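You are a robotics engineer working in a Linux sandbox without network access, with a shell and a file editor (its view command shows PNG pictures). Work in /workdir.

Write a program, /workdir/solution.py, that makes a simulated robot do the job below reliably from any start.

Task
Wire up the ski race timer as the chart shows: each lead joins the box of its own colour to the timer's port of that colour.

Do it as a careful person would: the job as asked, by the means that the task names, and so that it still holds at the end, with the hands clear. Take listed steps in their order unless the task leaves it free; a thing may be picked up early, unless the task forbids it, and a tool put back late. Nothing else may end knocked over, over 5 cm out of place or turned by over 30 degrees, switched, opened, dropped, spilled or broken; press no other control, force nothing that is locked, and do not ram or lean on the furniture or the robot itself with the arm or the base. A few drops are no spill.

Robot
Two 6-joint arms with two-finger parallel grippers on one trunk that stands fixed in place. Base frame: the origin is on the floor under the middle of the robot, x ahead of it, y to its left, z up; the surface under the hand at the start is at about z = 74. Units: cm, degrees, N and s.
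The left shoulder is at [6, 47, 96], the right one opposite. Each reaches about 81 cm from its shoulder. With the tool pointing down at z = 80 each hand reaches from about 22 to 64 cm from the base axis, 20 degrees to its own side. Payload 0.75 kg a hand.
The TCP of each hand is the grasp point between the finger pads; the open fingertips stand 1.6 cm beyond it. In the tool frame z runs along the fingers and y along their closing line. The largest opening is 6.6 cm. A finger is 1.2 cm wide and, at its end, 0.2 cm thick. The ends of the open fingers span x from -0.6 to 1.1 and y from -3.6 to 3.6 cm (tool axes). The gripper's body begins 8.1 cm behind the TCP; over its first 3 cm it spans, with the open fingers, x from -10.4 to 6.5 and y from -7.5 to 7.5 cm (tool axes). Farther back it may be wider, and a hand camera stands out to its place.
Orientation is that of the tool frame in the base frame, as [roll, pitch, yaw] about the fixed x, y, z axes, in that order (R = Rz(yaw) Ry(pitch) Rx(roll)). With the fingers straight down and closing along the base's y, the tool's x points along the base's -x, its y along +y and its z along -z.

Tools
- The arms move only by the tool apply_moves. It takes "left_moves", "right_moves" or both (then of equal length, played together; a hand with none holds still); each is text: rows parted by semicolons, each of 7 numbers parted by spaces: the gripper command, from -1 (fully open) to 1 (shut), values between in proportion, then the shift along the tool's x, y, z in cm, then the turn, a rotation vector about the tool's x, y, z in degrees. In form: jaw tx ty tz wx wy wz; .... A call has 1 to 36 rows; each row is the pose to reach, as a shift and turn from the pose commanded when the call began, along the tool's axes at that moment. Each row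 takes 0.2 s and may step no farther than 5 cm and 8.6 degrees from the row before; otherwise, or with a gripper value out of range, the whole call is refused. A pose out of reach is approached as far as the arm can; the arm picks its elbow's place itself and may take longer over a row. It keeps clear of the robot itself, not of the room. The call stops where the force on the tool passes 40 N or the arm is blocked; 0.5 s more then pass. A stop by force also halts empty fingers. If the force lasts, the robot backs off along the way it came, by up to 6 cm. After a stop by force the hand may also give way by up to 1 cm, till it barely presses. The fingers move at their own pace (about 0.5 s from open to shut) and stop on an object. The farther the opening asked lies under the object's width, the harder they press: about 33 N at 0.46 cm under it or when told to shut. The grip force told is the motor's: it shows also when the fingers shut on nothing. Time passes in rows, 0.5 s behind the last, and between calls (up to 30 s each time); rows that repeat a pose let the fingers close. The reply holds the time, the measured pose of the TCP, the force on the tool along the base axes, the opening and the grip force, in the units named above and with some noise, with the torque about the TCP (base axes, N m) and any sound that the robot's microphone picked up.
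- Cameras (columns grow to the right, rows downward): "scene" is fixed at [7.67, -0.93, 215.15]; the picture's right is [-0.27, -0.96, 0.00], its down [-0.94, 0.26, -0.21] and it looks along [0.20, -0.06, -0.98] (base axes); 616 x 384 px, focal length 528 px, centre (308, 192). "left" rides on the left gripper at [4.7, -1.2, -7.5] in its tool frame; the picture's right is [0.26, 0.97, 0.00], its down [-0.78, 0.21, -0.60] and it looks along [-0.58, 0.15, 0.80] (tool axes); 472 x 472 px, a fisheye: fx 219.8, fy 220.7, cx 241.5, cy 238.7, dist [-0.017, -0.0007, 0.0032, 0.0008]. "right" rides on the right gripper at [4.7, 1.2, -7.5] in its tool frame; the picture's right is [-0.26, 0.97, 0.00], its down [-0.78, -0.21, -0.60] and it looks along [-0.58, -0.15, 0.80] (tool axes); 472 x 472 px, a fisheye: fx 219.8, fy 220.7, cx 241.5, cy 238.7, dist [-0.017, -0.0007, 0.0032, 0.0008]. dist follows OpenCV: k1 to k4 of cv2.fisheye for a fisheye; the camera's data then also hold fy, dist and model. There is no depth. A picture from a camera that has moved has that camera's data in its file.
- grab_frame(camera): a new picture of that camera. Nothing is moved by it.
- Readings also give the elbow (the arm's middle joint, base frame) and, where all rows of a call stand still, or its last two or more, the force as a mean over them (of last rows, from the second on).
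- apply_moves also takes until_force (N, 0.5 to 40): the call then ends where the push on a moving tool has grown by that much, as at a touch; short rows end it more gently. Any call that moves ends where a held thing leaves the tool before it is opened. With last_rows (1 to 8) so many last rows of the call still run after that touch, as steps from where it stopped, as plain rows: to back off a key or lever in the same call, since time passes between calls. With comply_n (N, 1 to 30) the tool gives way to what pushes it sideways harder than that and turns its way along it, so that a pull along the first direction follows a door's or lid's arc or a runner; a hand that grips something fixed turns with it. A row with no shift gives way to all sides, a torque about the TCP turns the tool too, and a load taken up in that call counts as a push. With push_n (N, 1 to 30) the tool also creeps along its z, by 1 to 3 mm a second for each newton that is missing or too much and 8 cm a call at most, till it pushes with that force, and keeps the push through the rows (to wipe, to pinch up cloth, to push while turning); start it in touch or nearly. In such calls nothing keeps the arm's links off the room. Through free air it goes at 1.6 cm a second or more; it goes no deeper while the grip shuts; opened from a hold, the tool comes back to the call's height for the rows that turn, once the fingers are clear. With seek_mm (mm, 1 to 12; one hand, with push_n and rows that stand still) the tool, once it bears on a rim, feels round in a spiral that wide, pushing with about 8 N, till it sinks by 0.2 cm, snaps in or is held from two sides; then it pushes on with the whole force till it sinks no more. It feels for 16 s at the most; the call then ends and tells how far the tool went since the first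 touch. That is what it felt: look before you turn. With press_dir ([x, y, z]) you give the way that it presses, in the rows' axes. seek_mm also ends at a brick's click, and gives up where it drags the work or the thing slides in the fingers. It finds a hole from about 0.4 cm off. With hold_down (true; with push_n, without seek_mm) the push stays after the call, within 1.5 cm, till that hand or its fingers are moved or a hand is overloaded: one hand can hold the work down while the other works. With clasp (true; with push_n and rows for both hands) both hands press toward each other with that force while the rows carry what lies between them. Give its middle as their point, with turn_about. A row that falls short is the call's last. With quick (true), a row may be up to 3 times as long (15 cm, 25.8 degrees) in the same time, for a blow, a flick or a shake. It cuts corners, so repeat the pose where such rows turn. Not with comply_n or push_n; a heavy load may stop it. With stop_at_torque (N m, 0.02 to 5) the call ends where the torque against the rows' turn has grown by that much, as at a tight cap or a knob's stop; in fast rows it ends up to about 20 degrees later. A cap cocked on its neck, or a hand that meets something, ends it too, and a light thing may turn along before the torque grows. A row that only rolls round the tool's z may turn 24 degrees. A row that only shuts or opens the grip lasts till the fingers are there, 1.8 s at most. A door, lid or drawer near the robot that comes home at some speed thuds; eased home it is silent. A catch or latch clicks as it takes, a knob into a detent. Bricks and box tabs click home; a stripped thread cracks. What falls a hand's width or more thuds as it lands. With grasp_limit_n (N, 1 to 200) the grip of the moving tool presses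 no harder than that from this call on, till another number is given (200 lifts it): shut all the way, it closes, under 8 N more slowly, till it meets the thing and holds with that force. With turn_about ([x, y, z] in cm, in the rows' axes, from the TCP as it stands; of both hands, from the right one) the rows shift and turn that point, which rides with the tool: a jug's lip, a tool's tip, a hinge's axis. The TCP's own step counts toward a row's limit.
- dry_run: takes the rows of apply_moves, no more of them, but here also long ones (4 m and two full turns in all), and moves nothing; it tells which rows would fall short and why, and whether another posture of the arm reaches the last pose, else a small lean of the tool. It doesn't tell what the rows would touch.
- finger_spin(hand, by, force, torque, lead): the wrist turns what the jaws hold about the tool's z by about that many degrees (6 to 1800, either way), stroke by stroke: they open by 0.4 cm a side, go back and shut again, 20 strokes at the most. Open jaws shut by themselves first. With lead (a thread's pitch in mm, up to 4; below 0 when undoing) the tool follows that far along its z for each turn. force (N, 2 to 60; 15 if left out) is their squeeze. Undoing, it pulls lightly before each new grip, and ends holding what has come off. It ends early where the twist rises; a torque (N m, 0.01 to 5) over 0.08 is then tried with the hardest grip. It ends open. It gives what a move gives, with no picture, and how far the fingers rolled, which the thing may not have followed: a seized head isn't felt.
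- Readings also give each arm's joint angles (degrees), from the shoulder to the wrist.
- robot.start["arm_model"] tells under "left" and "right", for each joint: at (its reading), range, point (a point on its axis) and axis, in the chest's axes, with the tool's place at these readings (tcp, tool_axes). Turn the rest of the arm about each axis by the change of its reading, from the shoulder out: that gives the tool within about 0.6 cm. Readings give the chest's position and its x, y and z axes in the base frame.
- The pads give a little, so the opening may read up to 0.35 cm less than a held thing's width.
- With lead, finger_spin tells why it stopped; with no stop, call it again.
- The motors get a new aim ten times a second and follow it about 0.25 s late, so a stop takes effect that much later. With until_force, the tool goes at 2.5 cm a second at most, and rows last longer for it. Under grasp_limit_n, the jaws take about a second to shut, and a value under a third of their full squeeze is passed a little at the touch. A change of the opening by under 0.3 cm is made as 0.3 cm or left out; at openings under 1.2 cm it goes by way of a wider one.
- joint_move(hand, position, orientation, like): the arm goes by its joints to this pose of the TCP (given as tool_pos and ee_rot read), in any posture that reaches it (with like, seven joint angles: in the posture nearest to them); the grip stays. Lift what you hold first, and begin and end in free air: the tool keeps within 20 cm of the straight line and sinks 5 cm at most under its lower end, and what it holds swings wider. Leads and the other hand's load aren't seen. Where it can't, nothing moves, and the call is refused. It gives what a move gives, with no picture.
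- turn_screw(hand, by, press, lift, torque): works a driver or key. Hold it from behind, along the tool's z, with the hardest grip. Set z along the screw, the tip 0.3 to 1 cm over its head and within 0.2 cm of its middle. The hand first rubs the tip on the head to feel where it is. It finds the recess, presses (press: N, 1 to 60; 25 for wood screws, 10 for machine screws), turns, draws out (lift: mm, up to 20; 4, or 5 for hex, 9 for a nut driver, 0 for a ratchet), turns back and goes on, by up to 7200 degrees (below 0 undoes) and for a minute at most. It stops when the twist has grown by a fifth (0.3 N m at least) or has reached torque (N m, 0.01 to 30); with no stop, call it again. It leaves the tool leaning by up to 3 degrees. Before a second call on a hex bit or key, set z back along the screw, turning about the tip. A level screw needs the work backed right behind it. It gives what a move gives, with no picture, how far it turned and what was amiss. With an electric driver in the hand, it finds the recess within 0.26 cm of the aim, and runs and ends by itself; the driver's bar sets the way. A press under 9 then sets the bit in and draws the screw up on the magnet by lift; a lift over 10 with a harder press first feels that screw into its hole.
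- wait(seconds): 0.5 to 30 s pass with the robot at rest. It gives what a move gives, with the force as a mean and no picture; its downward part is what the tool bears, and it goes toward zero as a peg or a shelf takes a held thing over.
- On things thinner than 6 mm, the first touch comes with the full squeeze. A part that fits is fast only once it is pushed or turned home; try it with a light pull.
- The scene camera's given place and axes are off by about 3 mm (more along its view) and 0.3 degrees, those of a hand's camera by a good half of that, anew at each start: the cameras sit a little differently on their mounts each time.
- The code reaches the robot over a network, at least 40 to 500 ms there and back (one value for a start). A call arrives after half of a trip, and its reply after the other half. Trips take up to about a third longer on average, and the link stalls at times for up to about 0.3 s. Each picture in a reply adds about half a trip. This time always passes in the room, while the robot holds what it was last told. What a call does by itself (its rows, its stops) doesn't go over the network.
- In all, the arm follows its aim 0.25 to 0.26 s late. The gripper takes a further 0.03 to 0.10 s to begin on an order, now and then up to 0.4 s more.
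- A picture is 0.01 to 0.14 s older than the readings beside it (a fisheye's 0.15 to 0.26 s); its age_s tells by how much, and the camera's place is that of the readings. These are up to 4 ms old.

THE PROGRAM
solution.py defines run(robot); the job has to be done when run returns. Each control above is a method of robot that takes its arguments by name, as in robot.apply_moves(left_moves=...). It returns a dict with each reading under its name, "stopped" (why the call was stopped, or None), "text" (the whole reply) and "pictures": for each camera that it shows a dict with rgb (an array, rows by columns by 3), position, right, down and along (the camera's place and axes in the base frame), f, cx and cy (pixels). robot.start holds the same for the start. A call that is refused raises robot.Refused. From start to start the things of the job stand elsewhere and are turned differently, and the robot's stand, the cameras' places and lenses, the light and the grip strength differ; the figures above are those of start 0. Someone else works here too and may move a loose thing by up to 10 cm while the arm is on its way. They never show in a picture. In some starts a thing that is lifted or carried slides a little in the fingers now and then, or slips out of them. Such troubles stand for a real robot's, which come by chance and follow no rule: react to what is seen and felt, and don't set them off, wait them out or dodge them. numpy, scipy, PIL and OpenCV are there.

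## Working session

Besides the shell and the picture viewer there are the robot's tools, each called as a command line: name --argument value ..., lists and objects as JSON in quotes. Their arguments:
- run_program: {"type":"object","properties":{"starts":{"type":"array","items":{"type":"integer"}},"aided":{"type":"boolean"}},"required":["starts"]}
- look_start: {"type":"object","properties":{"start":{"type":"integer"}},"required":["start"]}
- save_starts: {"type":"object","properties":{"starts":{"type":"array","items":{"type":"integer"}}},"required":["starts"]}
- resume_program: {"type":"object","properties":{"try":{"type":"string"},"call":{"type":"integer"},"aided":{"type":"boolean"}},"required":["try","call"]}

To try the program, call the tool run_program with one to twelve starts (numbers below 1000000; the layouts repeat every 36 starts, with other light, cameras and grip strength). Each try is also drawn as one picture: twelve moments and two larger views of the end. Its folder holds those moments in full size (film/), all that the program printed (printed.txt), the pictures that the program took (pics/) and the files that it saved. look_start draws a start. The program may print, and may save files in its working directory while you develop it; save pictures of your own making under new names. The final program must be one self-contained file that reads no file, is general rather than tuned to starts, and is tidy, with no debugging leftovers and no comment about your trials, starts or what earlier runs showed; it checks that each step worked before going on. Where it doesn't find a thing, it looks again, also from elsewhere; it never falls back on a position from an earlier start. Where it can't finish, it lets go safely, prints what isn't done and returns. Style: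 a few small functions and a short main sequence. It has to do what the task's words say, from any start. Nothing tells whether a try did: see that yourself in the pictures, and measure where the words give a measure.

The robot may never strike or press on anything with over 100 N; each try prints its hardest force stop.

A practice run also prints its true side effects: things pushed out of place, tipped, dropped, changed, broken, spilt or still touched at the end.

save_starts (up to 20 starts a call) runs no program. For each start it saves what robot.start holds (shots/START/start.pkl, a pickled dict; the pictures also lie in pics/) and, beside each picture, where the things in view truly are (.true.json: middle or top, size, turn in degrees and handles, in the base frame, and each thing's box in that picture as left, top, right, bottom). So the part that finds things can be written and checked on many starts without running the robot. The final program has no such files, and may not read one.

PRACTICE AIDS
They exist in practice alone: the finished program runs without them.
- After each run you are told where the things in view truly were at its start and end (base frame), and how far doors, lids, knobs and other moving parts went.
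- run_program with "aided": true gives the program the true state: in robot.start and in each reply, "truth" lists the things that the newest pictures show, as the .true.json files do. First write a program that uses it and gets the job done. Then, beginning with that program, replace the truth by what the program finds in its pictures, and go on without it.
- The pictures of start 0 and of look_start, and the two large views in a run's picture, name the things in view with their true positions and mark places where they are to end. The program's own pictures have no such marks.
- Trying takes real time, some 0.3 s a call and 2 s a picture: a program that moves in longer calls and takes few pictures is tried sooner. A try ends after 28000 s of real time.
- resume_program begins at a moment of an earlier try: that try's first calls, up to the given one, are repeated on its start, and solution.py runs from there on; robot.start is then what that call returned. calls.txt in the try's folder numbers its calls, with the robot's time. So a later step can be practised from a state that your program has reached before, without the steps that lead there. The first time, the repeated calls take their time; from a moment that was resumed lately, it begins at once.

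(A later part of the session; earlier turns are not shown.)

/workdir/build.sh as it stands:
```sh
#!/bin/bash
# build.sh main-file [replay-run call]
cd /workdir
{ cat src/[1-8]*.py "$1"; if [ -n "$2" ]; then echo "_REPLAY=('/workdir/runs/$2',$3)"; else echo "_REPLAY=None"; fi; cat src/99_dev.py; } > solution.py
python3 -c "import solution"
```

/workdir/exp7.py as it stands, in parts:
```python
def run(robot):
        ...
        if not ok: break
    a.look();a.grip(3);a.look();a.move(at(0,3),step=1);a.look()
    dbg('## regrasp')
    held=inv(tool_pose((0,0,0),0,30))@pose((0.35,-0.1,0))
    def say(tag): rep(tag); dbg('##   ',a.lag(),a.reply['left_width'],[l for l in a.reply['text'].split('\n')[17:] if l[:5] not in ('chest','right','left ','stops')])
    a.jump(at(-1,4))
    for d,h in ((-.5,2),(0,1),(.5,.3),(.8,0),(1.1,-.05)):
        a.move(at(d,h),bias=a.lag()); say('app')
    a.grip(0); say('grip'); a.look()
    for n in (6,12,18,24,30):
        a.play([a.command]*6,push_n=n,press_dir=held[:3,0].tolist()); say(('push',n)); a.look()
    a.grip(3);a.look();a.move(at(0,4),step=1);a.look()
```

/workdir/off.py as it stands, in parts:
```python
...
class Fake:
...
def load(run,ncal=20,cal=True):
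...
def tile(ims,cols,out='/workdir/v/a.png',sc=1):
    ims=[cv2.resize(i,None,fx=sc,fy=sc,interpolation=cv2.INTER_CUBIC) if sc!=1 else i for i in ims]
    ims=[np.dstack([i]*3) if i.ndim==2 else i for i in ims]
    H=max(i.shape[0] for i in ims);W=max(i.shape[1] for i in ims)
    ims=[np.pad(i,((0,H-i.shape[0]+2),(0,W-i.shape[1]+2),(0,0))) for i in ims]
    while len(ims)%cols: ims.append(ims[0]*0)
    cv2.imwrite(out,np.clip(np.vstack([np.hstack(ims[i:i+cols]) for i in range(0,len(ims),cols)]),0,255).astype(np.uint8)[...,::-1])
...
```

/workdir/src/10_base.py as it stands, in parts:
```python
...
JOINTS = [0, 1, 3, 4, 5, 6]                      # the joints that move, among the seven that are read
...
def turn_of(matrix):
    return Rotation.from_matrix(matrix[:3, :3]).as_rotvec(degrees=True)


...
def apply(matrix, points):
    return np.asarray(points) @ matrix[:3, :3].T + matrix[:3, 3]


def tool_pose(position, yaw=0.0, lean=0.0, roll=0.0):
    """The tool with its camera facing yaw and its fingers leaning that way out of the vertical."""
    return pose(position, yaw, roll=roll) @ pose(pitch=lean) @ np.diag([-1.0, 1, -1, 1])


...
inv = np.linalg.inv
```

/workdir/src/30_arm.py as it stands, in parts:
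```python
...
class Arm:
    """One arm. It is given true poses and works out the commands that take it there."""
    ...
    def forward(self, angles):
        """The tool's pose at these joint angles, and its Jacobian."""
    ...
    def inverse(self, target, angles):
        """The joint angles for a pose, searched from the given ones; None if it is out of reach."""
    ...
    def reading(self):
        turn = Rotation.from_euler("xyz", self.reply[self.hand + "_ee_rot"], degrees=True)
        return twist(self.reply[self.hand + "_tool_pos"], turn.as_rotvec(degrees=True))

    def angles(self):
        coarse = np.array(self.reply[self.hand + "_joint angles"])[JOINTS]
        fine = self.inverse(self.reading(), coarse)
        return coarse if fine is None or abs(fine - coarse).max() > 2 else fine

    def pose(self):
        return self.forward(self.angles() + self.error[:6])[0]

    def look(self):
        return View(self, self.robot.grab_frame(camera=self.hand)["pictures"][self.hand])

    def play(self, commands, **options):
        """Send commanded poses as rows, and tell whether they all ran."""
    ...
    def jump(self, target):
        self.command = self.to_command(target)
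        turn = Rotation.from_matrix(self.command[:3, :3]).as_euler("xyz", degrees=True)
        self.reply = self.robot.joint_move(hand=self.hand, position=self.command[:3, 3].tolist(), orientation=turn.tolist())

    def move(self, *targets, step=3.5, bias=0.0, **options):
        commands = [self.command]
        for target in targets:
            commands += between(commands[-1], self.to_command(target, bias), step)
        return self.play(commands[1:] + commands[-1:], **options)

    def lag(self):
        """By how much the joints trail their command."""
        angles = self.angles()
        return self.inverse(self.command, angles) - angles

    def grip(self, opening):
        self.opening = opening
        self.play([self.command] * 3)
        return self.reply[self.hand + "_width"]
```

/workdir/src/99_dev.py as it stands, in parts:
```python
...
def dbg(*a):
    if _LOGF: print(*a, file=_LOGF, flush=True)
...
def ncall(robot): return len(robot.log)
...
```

```bash
cd /workdir && python3 - <<'E'
s=open('exp7.py').read()
i=s.index("    for n in (6,12,18,24,30):")
s=s[:i].replace("a.grip(0); say('grip'); a.look()","a.grip(0); say('grip')")
s+='''    K=np.array([2.4,4.5,4.5,1.4,3,1.])
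    b0=a.lag()
    for n in (4,8,12,16,20,24,28,32,36):
        q=a.angles();J=a.forward(q)[1]
        b=b0+J.T@np.r_[S[:3,0]*n/100,0,0,0]/K
        ok=a.play([a.forward(q+b)[0]]*3); say(('push',n)); dbg('##   mean',a.reply['left_mean force'],a.reply['left_torque'],'q',a.angles())
        if not ok: break
    a.look()
    for n in (0,-2,-4,-6,-8,-10,-12,-15,-18,-22,-26):
        q=a.angles();J=a.forward(q)[1]
        b=np.array([0,-1.2,0,0,0,0])+J.T@np.r_[S[:3,0]*n/100,0,0,0]/K
        ok=a.play([a.forward(q+b)[0]]*3); say(('pull',n)); dbg('##   mean',a.reply['left_mean force'],a.reply['left_torque'],'q',a.angles())
        if not ok or apply(inv(S)@a.pose()@held,[4.5,0,0])[0]<0: break
    a.look()
'''
open('exp8.py','w').write(s)
E
./build.sh exp8.py 015_start2 162
```

```text
(no output)
```

resume_program --try "015_start2" --call 162

```text
start 2: the program ran to its end; ended at 254 s after 22 calls; force stops 1, the hardest at 40 N; side effects: timer red lead b is still touched; picture: runs/016_start2/film.png
truly, at the start (base frame, cm): green lead middle [42.6, -25.6, 74.4]; green jack plug middle [37.0, -10.2, 74.7], turned 16.0 degrees; green jack plug middle [41.6, -8.8, 74.7], turned 17.0 degrees; red lead middle [38.2, 18.3, 74.3]; red jack plug middle [36.2, 1.4, 74.7], turned -178.0 degrees; red jack plug middle [41.0, 1.6, 74.7], turned 2.0 degrees; yellow lead middle [40.9, -36.5, 74.3]; yellow jack plug middle [38.2, -19.7, 74.7], turned -179.0 degrees; yellow jack plug middle [43.0, -19.6, 74.7], turned -179.0 degrees; blue lead middle [31.2, 24.3, 74.3]; blue jack plug middle [25.9, 8.2, 74.7], turned -11.0 degrees; blue jack plug middle [30.6, 7.3, 74.7], turned -11.0 degrees
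truly, at the end (base frame, cm): green lead middle [42.6, -25.6, 74.4]; green jack plug middle [37.0, -10.2, 74.7], turned 16.0 degrees; green jack plug middle [41.6, -8.8, 74.7], turned 17.0 degrees; red lead middle [36.5, 13.0, 74.7]; red jack plug middle [36.3, 0.7, 74.8], turned -157.0 degrees; red jack plug middle [42.7, -0.2, 78.0], turned 98.0 degrees; yellow lead middle [40.9, -36.5, 74.3]; yellow jack plug middle [38.2, -19.7, 74.7], turned -179.0 degrees; yellow jack plug middle [43.0, -19.6, 74.7], turned -179.0 degrees; blue lead middle [31.1, 24.3, 74.3]; blue jack plug middle [25.9, 8.2, 74.7], turned -11.0 degrees; blue jack plug middle [30.5, 7.3, 74.8], turned 171.0 degrees; wiring chart middle [73.1, 6.7, 87.3], turned -92.0 degrees
```

```bash
cd /workdir && grep -A200 'regrasp' runs/016_start2/dbg.txt | cut -c1-220
```

```text
## regrasp
## app 157 tip [-0.71 -0.    2.09] rot [ 0.1  -0.2  -0.24] F [6.0, -11.7, -2.7]
##    [-0.01 -2.62 -0.46 -0.11  0.19  0.03] 3.04 []
## app 158 tip [ 0.08 -0.19  2.75] rot [-1.03 -0.88  0.09] F [-3.7, 5.3, 0.8]
##    [-0.13 -0.73 -0.94  0.13 -0.03 -0.22] 3.04 []
## app 159 tip [0.51 0.05 0.74] rot [-0.42 -0.1   0.16] F [-6.7, 9.6, 1.5]
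##    [-0.07 -0.05 -1.4   0.06  0.12 -0.38] 3.04 []
## app 160 tip [ 0.9  -0.06  0.02] rot [-0.08 -0.1  -0.14] F [-5.9, 9.3, 1.9]
##    [-0.01 -0.13 -1.26  0.11  0.26 -0.26] 3.04 []
## app 161 tip [ 1.06 -0.2  -0.02] rot [-0.09 -0.2  -0.24] F [-7.1, 10.3, 2.1]
##    [-0.16 -0.22 -1.12  0.31  0.38 -0.34] 3.04 []
## grip 162 tip [ 1.07 -0.16 -0.07] rot [ 0.    0.01 -0.2 ] F [-7.7, 10.8, 3.3]
##    [-0.1  -0.3  -0.96  0.02  0.19 -0.05] 1.22 []
## ('push', 4) 163 tip [ 1.08 -0.15 -0.08] rot [ 0.    0.11 -0.1 ] F [-8.1, 1.4, 3.4]
##    [-0.82 -0.43 -0.97 -0.5   0.02  0.05] 1.22 []
##   mean [-7.12, 1.85, 3.69] [0.14, -0.03, 0.07] q [ 57.25  50.68  68.59 -34.39  47.54  75.69]
## ('push', 8) 164 tip [ 1.44  0.14 -0.11] rot [-0.08  0.22  0.15] F [-8.9, 6.1, -1.8]
##    [-1.12 -0.47 -1.25 -0.89  0.27  0.26] 1.21 []
##   mean [-9.93, 3.94, 1.98] [0.21, 0.04, 0.16] q [ 56.75  50.69  68.58 -34.19  47.37  75.39]
## ('push', 12) 165 tip [ 1.72  0.15 -0.06] rot [-0.52  0.12  0.2 ] F [-17.1, 7.2, 0.4]
##    [-2.06 -0.6  -1.27 -1.13  0.48  0.05] 1.19 []
##   mean [-15.24, 4.65, 0.24] [0.02, 0.03, -0.01] q [ 56.45  50.74  68.44 -34.1   46.94  75.28]
## ('push', 16) 166 tip [ 1.85  0.16 -0.07] rot [-0.78  0.23  0.54] F [-19.3, 4.2, 0.0]
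##    [-2.98 -0.8  -1.21 -1.66 -0.08 -0.09] 1.22 []
##   mean [-20.02, 4.68, -0.02] [0.13, 0.16, 0.06] q [ 56.31  50.9   68.07 -33.83  47.02  75.33]
## ('push', 20) 167 tip [ 2.01  0.16 -0.05] rot [-1.04  0.34  0.69] F [-24.9, 5.1, -0.2]
##    [-3.68 -0.82 -1.44 -2.05  0.    0.15] 1.22 []
##   mean [-24.54, 5.31, -0.72] [0.01, -0.04, -0.03] q [ 56.12  50.99  67.79 -33.51  46.97  75.13]
## ('push', 24) 168 tip [ 2.22  0.16 -0.02] rot [-1.21  0.13  0.69] F [-23.9, 0.5, -2.4]
##    [-4.46 -0.92 -1.72 -1.93  0.12 -0.07] 1.22 []
##   mean [-23.48, 1.57, -2.59] [0.18, 0.14, 0.03] q [ 55.95  51.1   67.63 -33.66  46.73  75.15]
## ('push', 28) 169 tip [ 2.72  0.15 -0.02] rot [-1.64 -0.17  0.73] F [-20.9, -4.2, -5.1]
##    [-4.95 -1.26 -1.48 -2.34  0.3   0.09] 1.22 []
##   mean [-22.12, -1.31, -4.38] [0.18, 0.27, 0.09] q [ 55.52  51.46  67.07 -33.75  46.28  75.01]
## ('push', 32) 170 tip [ 3.04  0.16 -0.01] rot [-1.65 -0.37  0.93] F [-34.9, 9.1, -1.0]
##    [-5.93 -1.41 -1.46 -2.65 -0.44  0.03] 1.22 ['heard: snap']
##   mean [-34.36, 8.21, -1.45] [-0.09, -0.02, -0.01] q [ 55.32  51.88  66.32 -33.84  46.5   74.93]
  call 171 apply_moves stopped: stopped in row 3 (left hand): the force on the tool passed its limit at 40 N (the readings are from after the stop); the commanded pose is now the measured one
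## ('push', 36) 171 tip [ 3.    0.08 -0.02] rot [-1.56 -0.37  1.27] F [-1.3, 0.7, 1.9]
##    [ 0.  0. -0.  0.  0. -0.] 1.22 ['stopped in row 3 (left hand): the force on the tool passed its limit at 40 N (the readings are from after the stop); the commanded pose is now the measured one']
##   mean [-38.0, 12.56, 1.25] [-0.19, -0.08, -0.01] q [ 55.48  52.17  65.75 -33.83  47.05  75.2 ]
## ('pull', 0) 173 tip [ 3.    0.08 -0.  ] rot [-1.72 -0.48  1.37] F [5.2, -8.9, -1.5]
##    [-0.01 -1.14 -0.15  0.16  0.19 -0.32] 1.22 []
##   mean [4.55, -9.1, -1.36] [0.22, 0.07, 0.18] q [ 55.49  52.1   65.9  -33.99  46.87  75.52]
## ('pull', -2) 174 tip [ 2.99  0.07 -0.  ] rot [-1.72 -0.48  1.28] F [5.2, -4.2, -3.9]
##    [ 0.38 -1.12 -0.    0.17  0.11  0.07] 1.22 []
##   mean [4.75, -4.87, -3.38] [0.02, 0.02, -0.02] q [ 55.49  52.06  65.98 -33.99  46.78  75.45]
## ('pull', -4) 175 tip [ 2.99  0.07 -0.01] rot [-1.81 -0.37  1.12] F [10.1, -9.4, -2.7]
##    [ 0.82 -1.03  0.02  0.17  0.25  0.24] 1.22 []
##   mean [9.12, -7.89, -3.47] [0.21, -0.03, 0.13] q [ 55.43  51.97  66.12 -33.81  46.59  75.21]
## ('pull', -6) 176 tip [ 2.98  0.06 -0.01] rot [-1.9  -0.37  1.07] F [11.4, -8.8, -3.4]
##    [ 1.15 -1.    0.09  0.52  0.24 -0.02] 1.22 []
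##   mean [11.75, -9.28, -3.46] [0.16, 0.12, 0.14] q [ 55.41  51.91  66.26 -33.81  46.42  75.23]
## ('pull', -8) 177 tip [ 2.96  0.05 -0.  ] rot [-1.82 -0.47  0.73] F [15.1, -11.0, -4.4]
##    [ 1.5  -0.91  0.05  0.85  0.35  0.16] 1.22 []
##   mean [15.15, -10.38, -3.11] [0.15, 0.02, 0.12] q [ 55.42  51.8   66.53 -33.97  46.18  75.07]
## ('pull', -10) 178 tip [ 2.94  0.07 -0.02] rot [-1.73 -0.57  0.58] F [16.0, -10.0, -2.9]
##    [ 1.86 -0.92  0.15  1.08  0.28 -0.08] 1.22 []
##   mean [16.44, -9.89, -2.29] [0.11, 0.05, 0.1] q [ 55.46  51.73  66.76 -34.2   46.02  75.14]
## ('pull', -12) 179 tip [ 2.87  0.04 -0.02] rot [-1.73 -0.78  0.58] F [16.6, -8.2, -0.8]
##    [ 2.13 -0.89  0.27  1.41  0.26 -0.43] 1.22 []
##   mean [16.51, -7.78, -1.45] [0.16, 0.06, 0.25] q [ 55.59  51.68  66.96 -34.58  45.92  75.58]
## ('pull', -15) 180 tip [ 2.7   0.05 -0.02] rot [-1.81 -0.69  0.74] F [14.9, -3.4, -1.2]
##    [ 2.71 -0.7   0.27  1.26  0.2  -0.33] 1.22 []
##   mean [15.55, -3.98, -0.46] [-0.03, -0.22, 0.1] q [ 55.71  51.51  67.28 -34.56  45.89  75.9 ]
## ('pull', -18) 181 tip [ 2.2   0.03 -0.05] rot [-1.96 -0.62  1.24] F [15.7, -2.8, 0.6]
##    [ 2.92 -0.45 -0.04  1.78  0.15 -1.25] 1.22 []
##   mean [16.68, -2.21, 0.94] [-0.07, -0.13, 0.23] q [ 56.2   51.15  68.02 -34.8   45.94  77.15]
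## ('pull', -22) 182 tip [ 1.58 -0.01 -0.07] rot [-1.87 -0.33  1.5 ] F [14.0, 4.4, 2.1]
##    [ 3.6  -0.31  0.11  1.84 -0.04 -0.75] 1.22 []
##   mean [16.61, 1.58, 2.34] [-0.2, -0.41, 0.18] q [ 56.75  50.73  68.76 -34.75  46.22  77.91]
## ('pull', -26) 183 tip [-2.86 -3.01 -0.84] rot [-2.26  1.54 -2.13] F [2.5, -4.9, -1.4]
##    [ 0.27 -0.35 -0.31  0.45  0.63 -0.3 ] 1.17 ['heard: pop']
##   mean [6.94, -3.92, -1.34] [-0.06, -0.06, -0.04] q [ 61.4   50.42  70.06 -32.94  45.87  78.21]
real time 50 calls 184
```

```bash
cd /workdir && cat > exp9.py <<'E'
def run(robot):
    arms=[Arm(robot,'left'),Arm(robot,'right')]
    park=lambda a: tool_pose((30,a.side*35,102),0,5)
    for a in arms: a.jump(park(a))
    a=arms[0]
    a.move(tool_pose((38,6,86),0,30))
    q0=a.inverse(a.command,a.angles())
    def go(*offs):
        a.play([a.forward(q0+o)[0] for o in offs]); dbg('##',ncall(robot),np.ones(6)*offs[-1],'q',a.angles()-q0,'lag',a.lag(),a.reply['left_contact_force'])
    amp=np.array([.5,1.6,1,1,1,1])
    for o in np.r_[np.arange(0,2,.2),np.arange(2,-2,-.2),np.arange(-2,.1,.2)]:
        go(o*amp,o*amp)
    dbg('## still')
    for k in range(3): go(*[np.zeros(6)]*10)
    dbg('## dither')
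    band=np.array([.2,1.3,.8,.5,.5,.5])
    for per in (1,2):
      for s in (1,-1,np.array([1,-1,1,-1,1,-1])):
        go(2*amp*s,2*amp*s)
        n=36//per
        go(*[band*(-1)**k*2*(1-k/(n-1)) for k in range(n) for _ in range(per)])
E
./build.sh exp9.py
```

```text
(no output)
```

run_program --starts '[2]'

```text
start 2: the program crashed; ended at 68 s after 49 calls; force stops 0; side effects: none; picture: runs/017_start2/film.png
truly, at the start (base frame, cm): green lead middle [42.6, -25.6, 74.4]; green jack plug middle [37.0, -10.2, 74.7], turned 16.0 degrees; green jack plug middle [41.6, -8.8, 74.7], turned 17.0 degrees; red lead middle [38.2, 18.3, 74.3]; red jack plug middle [36.2, 1.4, 74.7], turned -178.0 degrees; red jack plug middle [41.0, 1.6, 74.7], turned 2.0 degrees; yellow lead middle [40.9, -36.5, 74.3]; yellow jack plug middle [38.2, -19.7, 74.7], turned -179.0 degrees; yellow jack plug middle [43.0, -19.6, 74.7], turned -179.0 degrees; blue lead middle [31.2, 24.3, 74.3]; blue jack plug middle [25.9, 8.2, 74.7], turned -11.0 degrees; blue jack plug middle [30.6, 7.3, 74.7], turned -11.0 degrees
truly, at the end (base frame, cm): green lead middle [42.6, -25.6, 74.4]; green jack plug middle [37.0, -10.2, 74.7], turned 16.0 degrees; green jack plug middle [41.6, -8.8, 74.7], turned 17.0 degrees; red lead middle [38.2, 18.3, 74.3]; red jack plug middle [36.2, 1.4, 74.7], turned -178.0 degrees; red jack plug middle [41.0, 1.6, 74.7], turned 2.0 degrees; yellow lead middle [40.9, -36.5, 74.3]; yellow jack plug middle [38.2, -19.7, 74.7], turned -179.0 degrees; yellow jack plug middle [43.0, -19.6, 74.7], turned -179.0 degrees; blue lead middle [31.2, 24.3, 74.3]; blue jack plug middle [25.9, 8.2, 74.7], turned -11.0 degrees; blue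 jack plug middle [30.6, 7.3, 74.7], turned -11.0 degrees; wiring chart middle [73.1, 6.7, 87.3], turned -92.0 degrees
Traceback (most recent call last):
  File "solution.py", line 323, in run
    try: _run(spy)
         ~~~~^^^^^
  File "solution.py", line 286, in run
    go(*[band*(-1)**k*2*(1-k/(n-1)) for k in range(n) for _ in range(per)])
    ~~^^^^^^^^^^^^^^^^^^^^^^^^^^^^^^^^^^^^^^^^^^^^^^^^^^^^^^^^^^^^^^^^^^^^^
  File "solution.py", line 274, in go
    a.play([a.forward(q0+o)[0] for o in offs]); dbg('##',ncall(robot),np.ones(6)*offs[-1],'q',a.angles()-q0,'lag',a.lag(),a.reply['left_contact_force'])
    ~~~~~~^^^^^^^^^^^^^^^^^^^^^^^^^^^^^^^^^^^^
  File "solution.py", line 170, in play
    self.reply = self.robot.apply_moves(**{self.hand + "_moves": text}, **options)
                 ~~~~~~~~~~~~~~~~~~~~~~^^^^^^^^^^^^^^^^^^^^^^^^^^^^^^^^^^^^^^^^^^^
  File "solution.py", line 306, in call
    try: r = getattr(s.r, name)(**kw)
             ~~~~~~~~~~~~~~~~~~^^^^^^
Refused: row 2 steps farther than a row can; nothing moved
```

```bash
cd /workdir && cut -c1-200 runs/017_start2/dbg.txt | head -52
```

```text
## 4 [0. 0. 0. 0. 0. 0.] q [-0.09  0.6   0.46  0.04 -0.25  0.18] lag [ 0.09 -0.6  -0.46 -0.04  0.25 -0.18] [-2.9, 8.0, 1.1]
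## 5 [0.1  0.32 0.2  0.2  0.2  0.2 ] q [-0.07  0.69  0.54  0.29 -0.05  0.11] lag [ 0.17 -0.37 -0.34 -0.09  0.25  0.09] [-3.3, 5.9, 0.0]
## 6 [0.2  0.64 0.4  0.4  0.4  0.4 ] q [0.01 0.92 0.46 0.43 0.15 0.07] lag [ 0.19 -0.28 -0.06 -0.03  0.25  0.33] [0.6, 0.2, 1.3]
## 7 [0.3  0.96 0.6  0.6  0.6  0.6 ] q [0.24 1.14 0.79 0.51 0.23 0.97] lag [ 0.06 -0.18 -0.19  0.09  0.37 -0.37] [1.8, -1.9, 2.8]
## 8 [0.4  1.28 0.8  0.8  0.8  0.8 ] q [0.23 1.43 0.83 0.94 0.35 0.74] lag [ 0.17 -0.15 -0.03 -0.14  0.45  0.06] [1.3, -2.0, 2.1]
## 9 [0.5 1.6 1.  1.  1.  1. ] q [0.38 1.84 1.16 0.99 0.65 1.13] lag [ 0.12 -0.24 -0.16  0.01  0.35 -0.13] [-1.1, 2.5, 2.6]
## 10 [0.6  1.92 1.2  1.2  1.2  1.2 ] q [0.37 2.18 1.06 1.47 0.85 1.  ] lag [ 0.23 -0.26  0.14 -0.27  0.35  0.2 ] [-0.6, 1.1, 2.2]
## 11 [0.7  2.24 1.4  1.4  1.4  1.4 ] q [0.64 2.49 1.3  1.4  0.99 1.24] lag [ 0.06 -0.25  0.1   0.    0.41  0.16] [0.5, -0.6, 2.6]
## 12 [0.8  2.56 1.6  1.6  1.6  1.6 ] q [0.63 2.7  1.66 1.59 1.11 1.42] lag [ 0.17 -0.14 -0.06  0.01  0.49  0.18] [1.1, -1.9, 2.8]
## 13 [0.9  2.88 1.8  1.8  1.8  1.8 ] q [0.61 3.05 1.77 1.97 1.3  1.59] lag [ 0.29 -0.17  0.03 -0.17  0.5   0.21] [1.3, -1.0, 1.9]
## 14 [1.  3.2 2.  2.  2.  2. ] q [0.93 3.34 2.19 1.82 1.53 1.98] lag [ 0.07 -0.14 -0.19  0.18  0.47  0.02] [1.4, -2.2, 2.7]
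## 15 [0.9  2.88 1.8  1.8  1.8  1.8 ] q [0.96 3.33 2.25 1.89 1.66 1.89] lag [-0.06 -0.45 -0.45 -0.09  0.14 -0.09] [-1.3, 5.9, 1.5]
## 16 [0.8  2.56 1.6  1.6  1.6  1.6 ] q [0.95 3.34 2.21 1.6  1.83 1.8 ] lag [-0.15 -0.78 -0.61  0.   -0.23 -0.2 ] [-1.8, 3.0, 1.1]
## 17 [0.7  2.24 1.4  1.4  1.4  1.4 ] q [0.87 3.36 2.02 1.67 1.75 1.44] lag [-0.17 -1.12 -0.62 -0.27 -0.35 -0.04] [-2.1, 2.9, -0.7]
## 18 [0.6  1.92 1.2  1.2  1.2  1.2 ] q [0.69 3.37 1.86 1.38 1.37 1.23] lag [-0.09 -1.45 -0.66 -0.18 -0.17 -0.03] [-2.5, 3.6, -0.4]
## 19 [0.5 1.6 1.  1.  1.  1. ] q [0.61 3.34 1.64 1.35 1.44 0.91] lag [-0.11 -1.74 -0.64 -0.35 -0.44  0.09] [-2.6, 2.7, -2.0]
## 20 [0.4  1.28 0.8  0.8  0.8  0.8 ] q [0.45 3.3  1.43 1.36 1.09 0.3 ] lag [-0.05 -2.02 -0.63 -0.56 -0.29  0.5 ] [-1.6, 2.2, -2.8]
## 21 [0.3  0.96 0.6  0.6  0.6  0.6 ] q [0.42 3.26 1.12 0.93 1.04 0.52] lag [-0.12 -2.3  -0.52 -0.33 -0.44  0.08] [-1.4, 1.8, -3.8]
## 22 [0.2  0.64 0.4  0.4  0.4  0.4 ] q [0.29 3.2  1.08 0.9  0.72 0.31] lag [-0.09 -2.56 -0.68 -0.5  -0.32  0.09] [-0.4, 0.1, -3.3]
## 23 [0.1  0.32 0.2  0.2  0.2  0.2 ] q [0.08 2.84 0.88 0.74 0.44 0.  ] lag [ 0.02 -2.52 -0.68 -0.54 -0.24  0.2 ] [0.0, -1.0, -4.3]
## 24 [0. 0. 0. 0. 0. 0.] q [0.1  2.52 0.78 0.07 0.35 0.04] lag [-0.1  -2.52 -0.78 -0.07 -0.35 -0.04] [0.3, 0.2, -3.8]
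## 25 [-0.1  -0.32 -0.2  -0.2  -0.2  -0.2 ] q [ 0.09  2.26  0.46 -0.04  0.13 -0.04] lag [-0.19 -2.58 -0.66 -0.16 -0.33 -0.16] [1.8, -2.1, -3.5]
## 26 [-0.2  -0.64 -0.4  -0.4  -0.4  -0.4 ] q [-0.06  2.13 -0.03  0.06  0.1  -0.76] lag [-0.14 -2.77 -0.37 -0.46 -0.5   0.36] [0.1, -0.9, -4.5]
## 27 [-0.3  -0.96 -0.6  -0.6  -0.6  -0.6 ] q [-0.19  1.5  -0.1  -0.19 -0.38 -0.65] lag [-0.11 -2.46 -0.5  -0.41 -0.22  0.05] [2.6, -5.0, -1.7]
## 28 [-0.4  -1.28 -0.8  -0.8  -0.8  -0.8 ] q [-0.26  1.36 -0.23 -0.43 -0.33 -1.01] lag [-0.14 -2.64 -0.57 -0.37 -0.47  0.21] [-0.7, -0.6, -5.0]
## 29 [-0.5 -1.6 -1.  -1.  -1.  -1. ] q [-0.29  0.97 -0.26 -0.62 -0.66 -1.08] lag [-0.21 -2.57 -0.74 -0.38 -0.34  0.08] [-0.6, -0.3, -4.5]
## 30 [-0.6  -1.92 -1.2  -1.2  -1.2  -1.2 ] q [-0.47  0.78 -0.58 -0.64 -0.88 -1.45] lag [-0.13 -2.7  -0.62 -0.56 -0.32  0.25] [-0.3, 0.3, -3.6]
## 31 [-0.7  -2.24 -1.4  -1.4  -1.4  -1.4 ] q [-0.68  0.47 -1.02 -0.89 -1.11 -1.89] lag [-0.02 -2.71 -0.38 -0.51 -0.29  0.49] [1.3, -2.9, -3.5]
## 32 [-0.8  -2.56 -1.6  -1.6  -1.6  -1.6 ] q [-0.69  0.25 -1.07 -1.48 -1.18 -1.63] lag [-0.11 -2.81 -0.53 -0.12 -0.42  0.03] [0.3, -0.3, -4.3]
## 33 [-0.9  -2.88 -1.8  -1.8  -1.8  -1.8 ] q [-0.74 -0.11 -1.24 -1.46 -1.48 -1.84] lag [-0.16 -2.77 -0.56 -0.34 -0.32  0.04] [0.3, 0.2, -4.6]
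## 34 [-1.  -3.2 -2.  -2.  -2.  -2. ] q [-0.97 -0.46 -1.58 -1.45 -1.74 -2.28] lag [-0.03 -2.74 -0.42 -0.55 -0.26  0.28] [0.6, -3.0, -4.1]
## 35 [-0.9  -2.88 -1.8  -1.8  -1.8  -1.8 ] q [-0.98 -0.55 -1.55 -1.56 -1.75 -1.83] lag [ 0.08 -2.33 -0.25 -0.24 -0.05  0.03] [1.6, -3.7, -3.0]
## 36 [-0.8  -2.56 -1.6  -1.6  -1.6  -1.6 ] q [-0.95 -0.58 -1.52 -1.56 -1.78 -1.71] lag [ 0.15 -1.98 -0.08 -0.04  0.18  0.11] [0.5, -1.2, -2.4]
## 37 [-0.7  -2.24 -1.4  -1.4  -1.4  -1.4 ] q [-0.85 -0.58 -1.48 -1.47 -1.78 -1.24] lag [ 0.15 -1.66  0.08  0.07  0.38 -0.16] [2.3, -4.9, -0.7]
## 38 [-0.6  -1.92 -1.2  -1.2  -1.2  -1.2 ] q [-0.82 -0.57 -1.28 -0.97 -1.66 -1.44] lag [ 0.22 -1.35  0.08 -0.23  0.46  0.24] [3.1, -3.5, -0.2]
## 39 [-0.5 -1.6 -1.  -1.  -1.  -1. ] q [-0.66 -0.57 -1.17 -1.05 -1.   -1.11] lag [ 0.16 -1.03  0.17  0.05  0.    0.11] [0.4, -0.5, 1.0]
## 40 [-0.4  -1.28 -0.8  -0.8  -0.8  -0.8 ] q [-0.52 -0.6  -0.74 -0.79 -1.05 -0.89] lag [ 0.12 -0.68 -0.06 -0.01  0.25  0.09] [1.0, -0.7, 1.1]
## 41 [-0.3  -0.96 -0.6  -0.6  -0.6  -0.6 ] q [-0.35 -0.55 -0.78 -0.66 -0.39 -0.56] lag [ 0.05 -0.41  0.18  0.06 -0.21 -0.04] [0.2, 0.4, 2.5]
## 42 [-0.2  -0.64 -0.4  -0.4  -0.4  -0.4 ] q [-0.26 -0.42 -0.36 -0.61 -0.51 -0.35] lag [ 0.06 -0.22 -0.04  0.21  0.11 -0.05] [0.0, 0.6, 3.0]
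## 43 [-0.1  -0.32 -0.2  -0.2  -0.2  -0.2 ] q [-0.17  0.04 -0.29 -0.36 -0.08 -0.12] lag [ 0.07 -0.36  0.09  0.16 -0.12 -0.08] [-0.7, 1.4, 1.5]
## 44 [-0. -0. -0. -0. -0. -0.] q [-0.09  0.36 -0.06  0.05  0.13 -0.15] lag [ 0.09 -0.36  0.06 -0.05 -0.13  0.15] [-0.6, 2.8, 1.3]
## still
## 45 [0. 0. 0. 0. 0. 0.] q [-0.04  0.38  0.09 -0.05  0.12  0.03] lag [ 0.04 -0.38 -0.09  0.05 -0.12 -0.03] [0.0, 1.5, 1.6]
## 46 [0. 0. 0. 0. 0. 0.] q [-0.08  0.46  0.03  0.06  0.14 -0.15] lag [ 0.08 -0.46 -0.03 -0.06 -0.14  0.15] [-0.5, 0.7, 1.6]
## 47 [0. 0. 0. 0. 0. 0.] q [-0.05  0.49  0.11 -0.01  0.17 -0.03] lag [ 0.05 -0.49 -0.11  0.01 -0.17  0.03] [-1.5, 1.9, 1.3]
## dither
## 48 [1.  3.2 2.  2.  2.  2. ] q [0.88 3.38 1.65 2.   2.12 1.61] lag [ 0.12 -0.18  0.35 -0.   -0.12  0.39] [-0.6, 1.3, 1.7]
REFUSED apply_moves row 2 steps farther than a row can; nothing moved
Traceback (most recent call last):
  File "solution.py", line 323, in run
    try: _run(spy)
         ~~~~^^^^^
```

```bash
cd /workdir && python3 - <<'E'
from off import *
st,lg=pickle.load(open('runs/017_start2/log.pkl','rb'))
rob=Fake(st);a=Arm(rob,'left')
for n,(nm,kw,r) in enumerate(lg):
    if n<2 or not isinstance(r,dict): continue
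    a.reply=r;raw=np.array(r['left_joint angles'])[JOINTS]
    F=a.forward(raw)[0];R=a.reading()
    print(n+1,raw,r['left_tool_pos'],r['left_ee_rot'],'fine-raw',a.angles()-raw,'dpos',R[:3,3]-F[:3,3],'drot',turn_of(R@inv(F)), r['right_tool_pos'],r['right_ee_rot'])
E
```

```text
3 [ 61.7  31.9  89.7 -34.9  49.7  82.6] [37.86, 6.33, 85.2] [179.3, 29.4, 179.8] fine-raw [-0.06 -0.    0.01 -0.02 -0.03 -0.03] dpos [ 0.04  0.03 -0.  ] drot [ 0.   -0.01  0.01] [29.96, -34.85, 101.29] [-179.4, 3.6, -179.9]
4 [ 61.7  31.9  89.6 -35.   49.7  82.6] [37.89, 6.29, 85.22] [179.3, 29.5, 179.8] fine-raw [-0.03  0.05  0.   -0.03  0.01  0.04] dpos [ 0.02  0.03 -0.05] drot [0.05 0.01 0.06] [29.95, -34.87, 101.28] [-179.4, 3.6, -179.9]
5 [ 61.7  32.1  89.6 -34.7  50.   82.5] [37.78, 6.4, 85.06] [179.0, 29.2, 179.8] fine-raw [-0.02 -0.06  0.09 -0.07 -0.09  0.07] dpos [0.01 0.02 0.02] drot [-0.05 -0.05 -0.01] [29.94, -34.88, 101.28] [-179.4, 3.6, -179.9]
6 [ 61.7  32.3  89.6 -34.6  50.1  82.5] [37.68, 6.41, 84.88] [178.7, 29.0, 179.7] fine-raw [ 0.07 -0.03  0.   -0.03  0.01  0.02] dpos [-0.04 -0.04  0.03] drot [-0.01 -0.03 -0.06] [29.94, -34.89, 101.28] [-179.4, 3.6, -179.9]
7 [ 62.   32.5  90.  -34.6  50.2  83.4] [37.39, 6.52, 84.51] [178.6, 28.7, -179.7] fine-raw [-0.   -0.01 -0.07  0.04 -0.    0.03] dpos [ 0.01 -0.04  0.04] drot [-0.11 -0.01  0.05] [29.93, -34.9, 101.28] [-179.4, 3.6, -179.9]
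8 [ 62.   32.8  90.1 -34.2  50.3  83.2] [37.25, 6.63, 84.17] [178.2, 28.2, -179.8] fine-raw [-0.01 -0.02 -0.12  0.07  0.02 -0.01] dpos [ 0.03 -0.06  0.07] drot [-0.13 -0.01  0.05] [29.93, -34.9, 101.28] [-179.4, 3.6, -179.9]
9 [ 62.1  33.2  90.3 -34.1  50.7  83.6] [36.99, 6.9, 83.64] [177.4, 27.8, -179.8] fine-raw [ 0.04 -0.01  0.    0.03 -0.08 -0.01] dpos [-0.03 -0.05  0.  ] drot [-0.08  0.01 -0.07] [29.93, -34.93, 101.31] [-179.4, 3.6, -179.9]
10 [ 62.1  33.5  90.3 -33.7  50.8  83.5] [36.86, 6.97, 83.33] [177.1, 27.3, -179.7] fine-raw [ 0.03  0.03 -0.09  0.11  0.01 -0.05] dpos [-0.03 -0.06  0.  ] drot [-0.06  0.06 -0.01] [29.93, -34.94, 101.32] [-179.4, 3.6, -179.9]
11 [ 62.4  33.9  90.4 -33.6  51.   83.7] [36.59, 7.07, 82.95] [176.5, 27.1, -180.0] fine-raw [-0.01 -0.05  0.05 -0.07 -0.05 -0.  ] dpos [0.01 0.   0.03] drot [-0.02 -0.06 -0.06] [29.93, -34.94, 101.32] [-179.4, 3.6, -179.9]
12 [ 62.4  34.   90.8 -33.4  51.1  83.9] [36.42, 7.34, 82.58] [176.0, 26.7, -179.9] fine-raw [-0.01  0.05  0.   -0.08 -0.03 -0.03] dpos [ 0.02  0.01 -0.03] drot [ 0.06 -0.03 -0.07] [29.93, -34.95, 101.33] [-179.4, 3.7, -179.9]
13 [ 62.4  34.4  90.9 -33.2  51.3  84.1] [36.26, 7.54, 82.18] [175.6, 26.2, -179.6] fine-raw [-0.03 -0.    0.02  0.11 -0.04 -0.05] dpos [-0.01  0.01 -0.02] drot [-0.04  0.09  0.03] [29.93, -34.95, 101.33] [-179.4, 3.7, -180.0]
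14 [ 62.7  34.7  91.3 -33.2  51.5  84.4] [35.92, 7.75, 81.76] [174.8, 26.0, -179.9] fine-raw [-0.01 -0.01  0.03 -0.05 -0.01  0.04] dpos [0.01 0.02 0.  ] drot [ 0.01 -0.03  0.02] [29.92, -34.96, 101.34] [-179.4, 3.7, -180.0]
15 [ 62.7  34.7  91.4 -33.1  51.7  84.3] [35.86, 7.81, 81.73] [174.6, 25.9, -180.0] fine-raw [ 0.02 -0.02 -0.01 -0.07 -0.07  0.05] dpos [ 0.01 -0.04  0.03] drot [-0.08 -0.08 -0.05] [29.92, -34.96, 101.34] [-179.4, 3.7, -180.0]
16 [ 62.7  34.7  91.3 -33.4  51.8  84.2] [35.94, 7.86, 81.78] [174.3, 26.1, 179.7] fine-raw [ 0.01 -0.01  0.05 -0.06 -0.01  0.06] dpos [-0.    0.02 -0.01] drot [ 0.03 -0.03  0.  ] [29.92, -34.97, 101.35] [-179.4, 3.7, -180.0]
17 [ 62.6  34.7  91.2 -33.4  51.6  84. ] [36.03, 7.77, 81.84] [174.4, 26.1, 179.5] fine-raw [ 0.03  0.01 -0.04  0.01  0.11 -0.11] dpos [-0.02  0.    0.01] drot [ 0.12  0.01 -0.07] [29.92, -34.97, 101.36] [-179.4, 3.7, -180.0]
18 [ 62.5  34.7  91.1 -33.7  51.3  83.8] [36.29, 7.66, 81.94] [174.7, 26.4, 179.3] fine-raw [-0.06  0.02 -0.1   0.02  0.04 -0.11] dpos [ 0.06 -0.01  0.03] drot [ 0.   -0.01 -0.02] [29.92, -34.97, 101.36] [-179.4, 3.7, -180.0]
19 [ 62.4  34.7  90.8 -33.8  51.3  83.4] [36.41, 7.6, 82.07] [174.7, 26.5, 179.1] fine-raw [-0.03 -0.01 -0.01  0.09  0.1  -0.03] dpos [0.   0.04 0.01] drot [0.05 0.06 0.1 ] [29.92, -34.96, 101.37] [-179.4, 3.8, -180.0]
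20 [ 62.2  34.6  90.6 -33.8  51.   82.9] [36.6, 7.44, 82.2] [175.0, 26.6, 178.7] fine-raw [ 0.01  0.05 -0.02  0.1   0.05 -0.14] dpos [-0.03  0.01 -0.04] drot [ 0.09  0.1  -0.05] [29.92, -34.96, 101.38] [-179.4, 3.8, -180.0]
21 [ 62.2  34.6  90.3 -34.2  51.   83. ] [36.82, 7.28, 82.43] [175.3, 27.1, 178.8] fine-raw [-0.03  0.02 -0.03  0.07  0.01 -0.02] dpos [ 0.01 -0.   -0.01] drot [-0.03  0.04  0.05] [29.92, -34.96, 101.38] [-179.4, 3.8, -180.0]
22 [ 62.   34.6  90.2 -34.1  50.7  82.7] [36.95, 7.2, 82.51] [175.6, 27.2, 178.7] fine-raw [ 0.05 -0.05  0.02 -0.07 -0.02  0.06] dpos [-0.02 -0.03  0.04] drot [-0.04 -0.07 -0.04] [29.92, -34.97, 101.39] [-179.4, 3.8, -180.0]
23 [ 61.8  34.1  90.1 -34.3  50.4  82.5] [37.24, 7.04, 82.94] [176.2, 27.6, 178.7] fine-raw [ 0.04  0.09 -0.08 -0.02  0.   -0.04] dpos [-0.01 -0.04 -0.04] drot [ 0.04 -0.01 -0.08] [29.92, -34.97, 101.39] [-179.4, 3.8, -180.0]
24 [ 61.8  33.9  89.9 -34.9  50.4  82.4] [37.45, 6.91, 83.35] [176.4, 28.3, 178.4] fine-raw [ 0.05 -0.03  0.03 -0.09 -0.08  0.1 ] dpos [-0.02 -0.05  0.02] drot [-0.08 -0.08 -0.05] [29.92, -34.97, 101.4] [-179.5, 3.8, -180.0]
25 [ 61.8  33.6  89.6 -35.1  50.1  82.4] [37.61, 6.62, 83.76] [177.1, 28.7, 178.5] fine-raw [ 0.05  0.01  0.   -0.01 -0.    0.02] dpos [-0.03 -0.02 -0.01] drot [ 0.   -0.   -0.03] [29.92, -34.97, 101.41] [-179.5, 3.8, -180.0]
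26 [ 61.7  33.5  89.1 -35.   50.1  81.7] [37.84, 6.41, 84.11] [177.4, 28.9, 178.2] fine-raw [-0.   -0.02  0.02 -0.   -0.04 -0.  ] dpos [ 0.   -0.01  0.01] drot [-0.04 -0.01 -0.02] [29.92, -34.97, 101.41] [-179.5, 3.9, 180.0]
27 [ 61.5  32.9  89.  -35.3  49.6  81.9] [38.09, 6.18, 84.74] [178.5, 29.5, 178.6] fine-raw [ 0.06 -0.05  0.05  0.05 -0.02 -0.09] dpos [-0.07 -0.03  0.01] drot [ 0.01  0.04 -0.13] [29.91, -34.98, 101.42] [-179.5, 3.9, 180.0]
28 [ 61.5  32.7  89.  -35.6  49.6  81.5] [38.24, 6.15, 84.97] [178.4, 29.8, 178.2] fine-raw [-0.    0.01 -0.09  0.11  0.04 -0.06] dpos [-0.   -0.03  0.02] drot [-0.05  0.05  0.03] [29.91, -34.98, 101.42] [-179.5, 3.9, 180.0]
29 [ 61.5  32.3  88.9 -35.6  49.3  81.4] [38.36, 5.98, 85.36] [179.0, 30.2, 178.2] fine-raw [-0.03  0.03 -0.01 -0.09  0.   -0.03] dpos [ 0.04  0.02 -0.  ] drot [ 0.06 -0.06 -0.04] [29.91, -34.99, 101.42] [-179.5, 3.9, 180.0]
30 [ 61.3  32.1  88.6 -35.7  49.   81. ] [38.61, 5.82, 85.71] [179.5, 30.5, 178.2] fine-raw [-0.02  0.03 -0.03 -0.01  0.08  0.  ] dpos [ 0.02  0.03 -0.02] drot [0.08 0.01 0.06] [29.91, -34.99, 101.42] [-179.5, 3.9, 180.0]
31 [ 61.1  31.8  88.2 -36.   48.8  80.6] [38.97, 5.6, 86.27] [-179.9, 31.1, 178.1] fine-raw [-0.02  0.03 -0.08  0.05  0.05 -0.03] dpos [ 0.02 -0.    0.01] drot [-0.    0.02  0.05] [29.91, -34.99, 101.43] [-179.5, 3.9, 180.0]
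32 [ 61.1  31.6  88.1 -36.6  48.7  80.8] [39.14, 5.54, 86.59] [-179.7, 31.7, 178.1] fine-raw [-0.03 -0.   -0.03  0.05  0.08  0.03] dpos [0.01 0.03 0.01] drot [0.   0.04 0.12] [29.91, -34.99, 101.44] [-179.5, 3.9, 180.0]
33 [ 61.   31.2  87.9 -36.6  48.5  80.6] [39.26, 5.34, 87.01] [-179.0, 32.0, 178.2] fine-raw [ 0.01  0.04  0.01  0.07 -0.02  0.02] dpos [-0.03 -0.01 -0.05] drot [-0.01  0.08  0.02] [29.91, -34.99, 101.44] [-179.5, 3.9, 180.0]
34 [ 60.8  30.8  87.7 -36.6  48.1  80.2] [39.55, 5.17, 87.54] [-178.3, 32.4, 178.3] fine-raw [-0.01  0.09 -0.14  0.09  0.12 -0.03] dpos [ 0.02 -0.01 -0.02] drot [0.03 0.06 0.1 ] [29.91, -35.0, 101.45] [-179.5, 4.0, 180.0]
35 [ 60.8  30.8  87.7 -36.7  48.1  80.7] [39.58, 5.18, 87.62] [-178.0, 32.5, 178.8] fine-raw [-0.02 -0.   -0.11  0.08  0.11 -0.07] dpos [ 0.03 -0.    0.05] drot [0.   0.02 0.06] [29.91, -35.0, 101.45] [-179.5, 4.0, 180.0]
36 [ 60.8  30.8  87.7 -36.6  48.1  80.7] [39.55, 5.16, 87.63] [-177.9, 32.5, 178.9] fine-raw [ 0.01 -0.03 -0.08 -0.02  0.08  0.05] dpos [ 0.02 -0.02  0.07] drot [-0.04 -0.05  0.06] [29.91, -35.0, 101.46] [-179.5, 4.0, 180.0]
37 [ 60.9  30.8  87.7 -36.6  48.2  81.3] [39.45, 5.12, 87.6] [-177.6, 32.4, 179.4] fine-raw [ 0.01 -0.03 -0.04  0.06 -0.01 -0.09] dpos [-0.01 -0.03  0.04] drot [-0.05  0.01 -0.06] [29.91, -35.0, 101.46] [-179.5, 4.0, 180.0]
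38 [ 60.9  30.7  87.9 -36.   48.4  81. ] [39.26, 5.22, 87.4] [-177.8, 31.9, 179.4] fine-raw [ 0.04  0.08 -0.04 -0.04 -0.1   0.02] dpos [-0.01 -0.06 -0.05] drot [-0.04 -0.02 -0.09] [29.91, -35.0, 101.46] [-179.5, 4.0, 180.0]
39 [ 61.1  30.8  88.  -36.1  48.9  81.3] [39.11, 5.41, 87.33] [-178.4, 31.8, 179.5] fine-raw [-0.   -0.02 -0.03 -0.02  0.06  0.04] dpos [0.01 0.01 0.04] drot [-0.01 -0.03  0.06] [29.91, -35.0, 101.47] [-179.5, 4.0, 180.0]
40 [ 61.3  30.8  88.4 -35.8  49.   81.5] [38.84, 5.51, 87.08] [-178.5, 31.4, 179.6] fine-raw [-0.07 -0.05  0.01 -0.05 -0.09  0.06] dpos [0.06 0.   0.05] drot [-0.13 -0.07  0.05] [29.91, -35.0, 101.47] [-179.5, 4.0, 180.0]
41 [ 61.4  30.8  88.4 -35.7  49.5  81.9] [38.67, 5.62, 87.02] [-178.9, 31.2, 179.9] fine-raw [ 0.01 -0.   -0.04 -0.03  0.07 -0.  ] dpos [0.01 0.   0.02] drot [ 0.04 -0.03  0.01] [29.91, -35.02, 101.48] [-179.5, 4.0, 180.0]
42 [ 61.5  30.9  88.8 -35.7  49.5  82.2] [38.47, 5.75, 86.66] [-179.2, 30.9, 179.8] fine-raw [ 0.    0.04 -0.01  0.03 -0.05 -0.09] dpos [-0.01 -0.02 -0.03] drot [ 0.01  0.03 -0.09] [29.91, -35.02, 101.48] [-179.5, 4.0, 180.0]
43 [ 61.6  31.4  88.8 -35.4  49.9  82.3] [38.28, 5.94, 86.17] [-179.9, 30.4, 179.9] fine-raw [-0.01 -0.01  0.05 -0.02 -0.02  0.04] dpos [-0.    0.03 -0.02] drot [0.01 0.   0.03] [29.91, -35.03, 101.49] [-179.5, 4.0, 180.0]
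44 [ 61.7  31.7  89.1 -35.1  50.1  82.4] [38.03, 6.12, 85.7] [179.5, 29.8, 179.8] fine-raw [-0.03  0.01 -0.01  0.09 -0.   -0.09] dpos [ 0.    0.01 -0.01] drot [ 0.01  0.06 -0.01] [29.91, -35.03, 101.49] [-179.5, 4.0, 180.0]
45 [ 61.7  31.7  89.2 -35.1  50.1  82.4] [37.98, 6.17, 85.62] [179.4, 29.8, 179.8] fine-raw [ 0.02  0.03  0.03 -0.01 -0.02  0.08] dpos [-0.02  0.01 -0.04] drot [0.   0.02 0.04] [29.91, -35.03, 101.5] [-179.5, 4.1, 180.0]
46 [ 61.7  31.8  89.2 -35.   50.2  82.4] [37.99, 6.18, 85.56] [179.3, 29.7, 179.7] fine-raw [-0.02  0.01 -0.02 -0.   -0.09 -0.1 ] dpos [ 0.03 -0.03  0.  ] drot [-0.04 -0.02 -0.11] [29.91, -35.03, 101.5] [-179.6, 4.1, 180.0]
47 [ 61.7  31.8  89.2 -35.   50.2  82.4] [37.96, 6.22, 85.5] [179.2, 29.7, 179.7] fine-raw [ 0.01  0.04  0.06 -0.08 -0.07  0.03] dpos [-0.    0.01 -0.06] drot [ 0.04 -0.02 -0.06] [29.9, -35.03, 101.51] [-179.6, 4.1, 180.0]
48 [ 62.6  34.7  90.8 -33.   52.1  84. ] [36.03, 7.69, 81.96] [174.6, 26.0, -179.9] fine-raw [ 0.04  0.03 -0.   -0.06 -0.02  0.07] dpos [-0.01 -0.02 -0.02] drot [ 0.   -0.04 -0.02] [29.9, -35.03, 101.52] [-179.6, 4.1, 180.0]
```

```bash
cd /workdir && python3 - <<'E'
from t3 import *
arms,views,lg=load('016_start2')
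print([(k,v.n) for k,v in enumerate(views)])
tile([views[k].rgb[::-1,::-1] for k in (0,1,10,20,22,24,25,len(views)-2)],4)
E
```

```text
0.6250653423941454
[(0, 4), (1, 6), (2, 8), (3, 10), (4, 12), (5, 14), (6, 16), (7, 18), (8, 20), (9, 22), (10, 25), (11, 27), (12, 29), (13, 31), (14, 33), (15, 35), (16, 37), (17, 39), (18, 41), (19, 43), (20, 73), (21, 75), (22, 77), (23, 79), (24, 81), (25, 83), (26, 85), (27, 94), (28, 99), (29, 109), (30, 114), (31, 124), (32, 129), (33, 139), (34, 147), (35, 151), (36, 153), (37, 155), (38, 172), (39, 184)]
```

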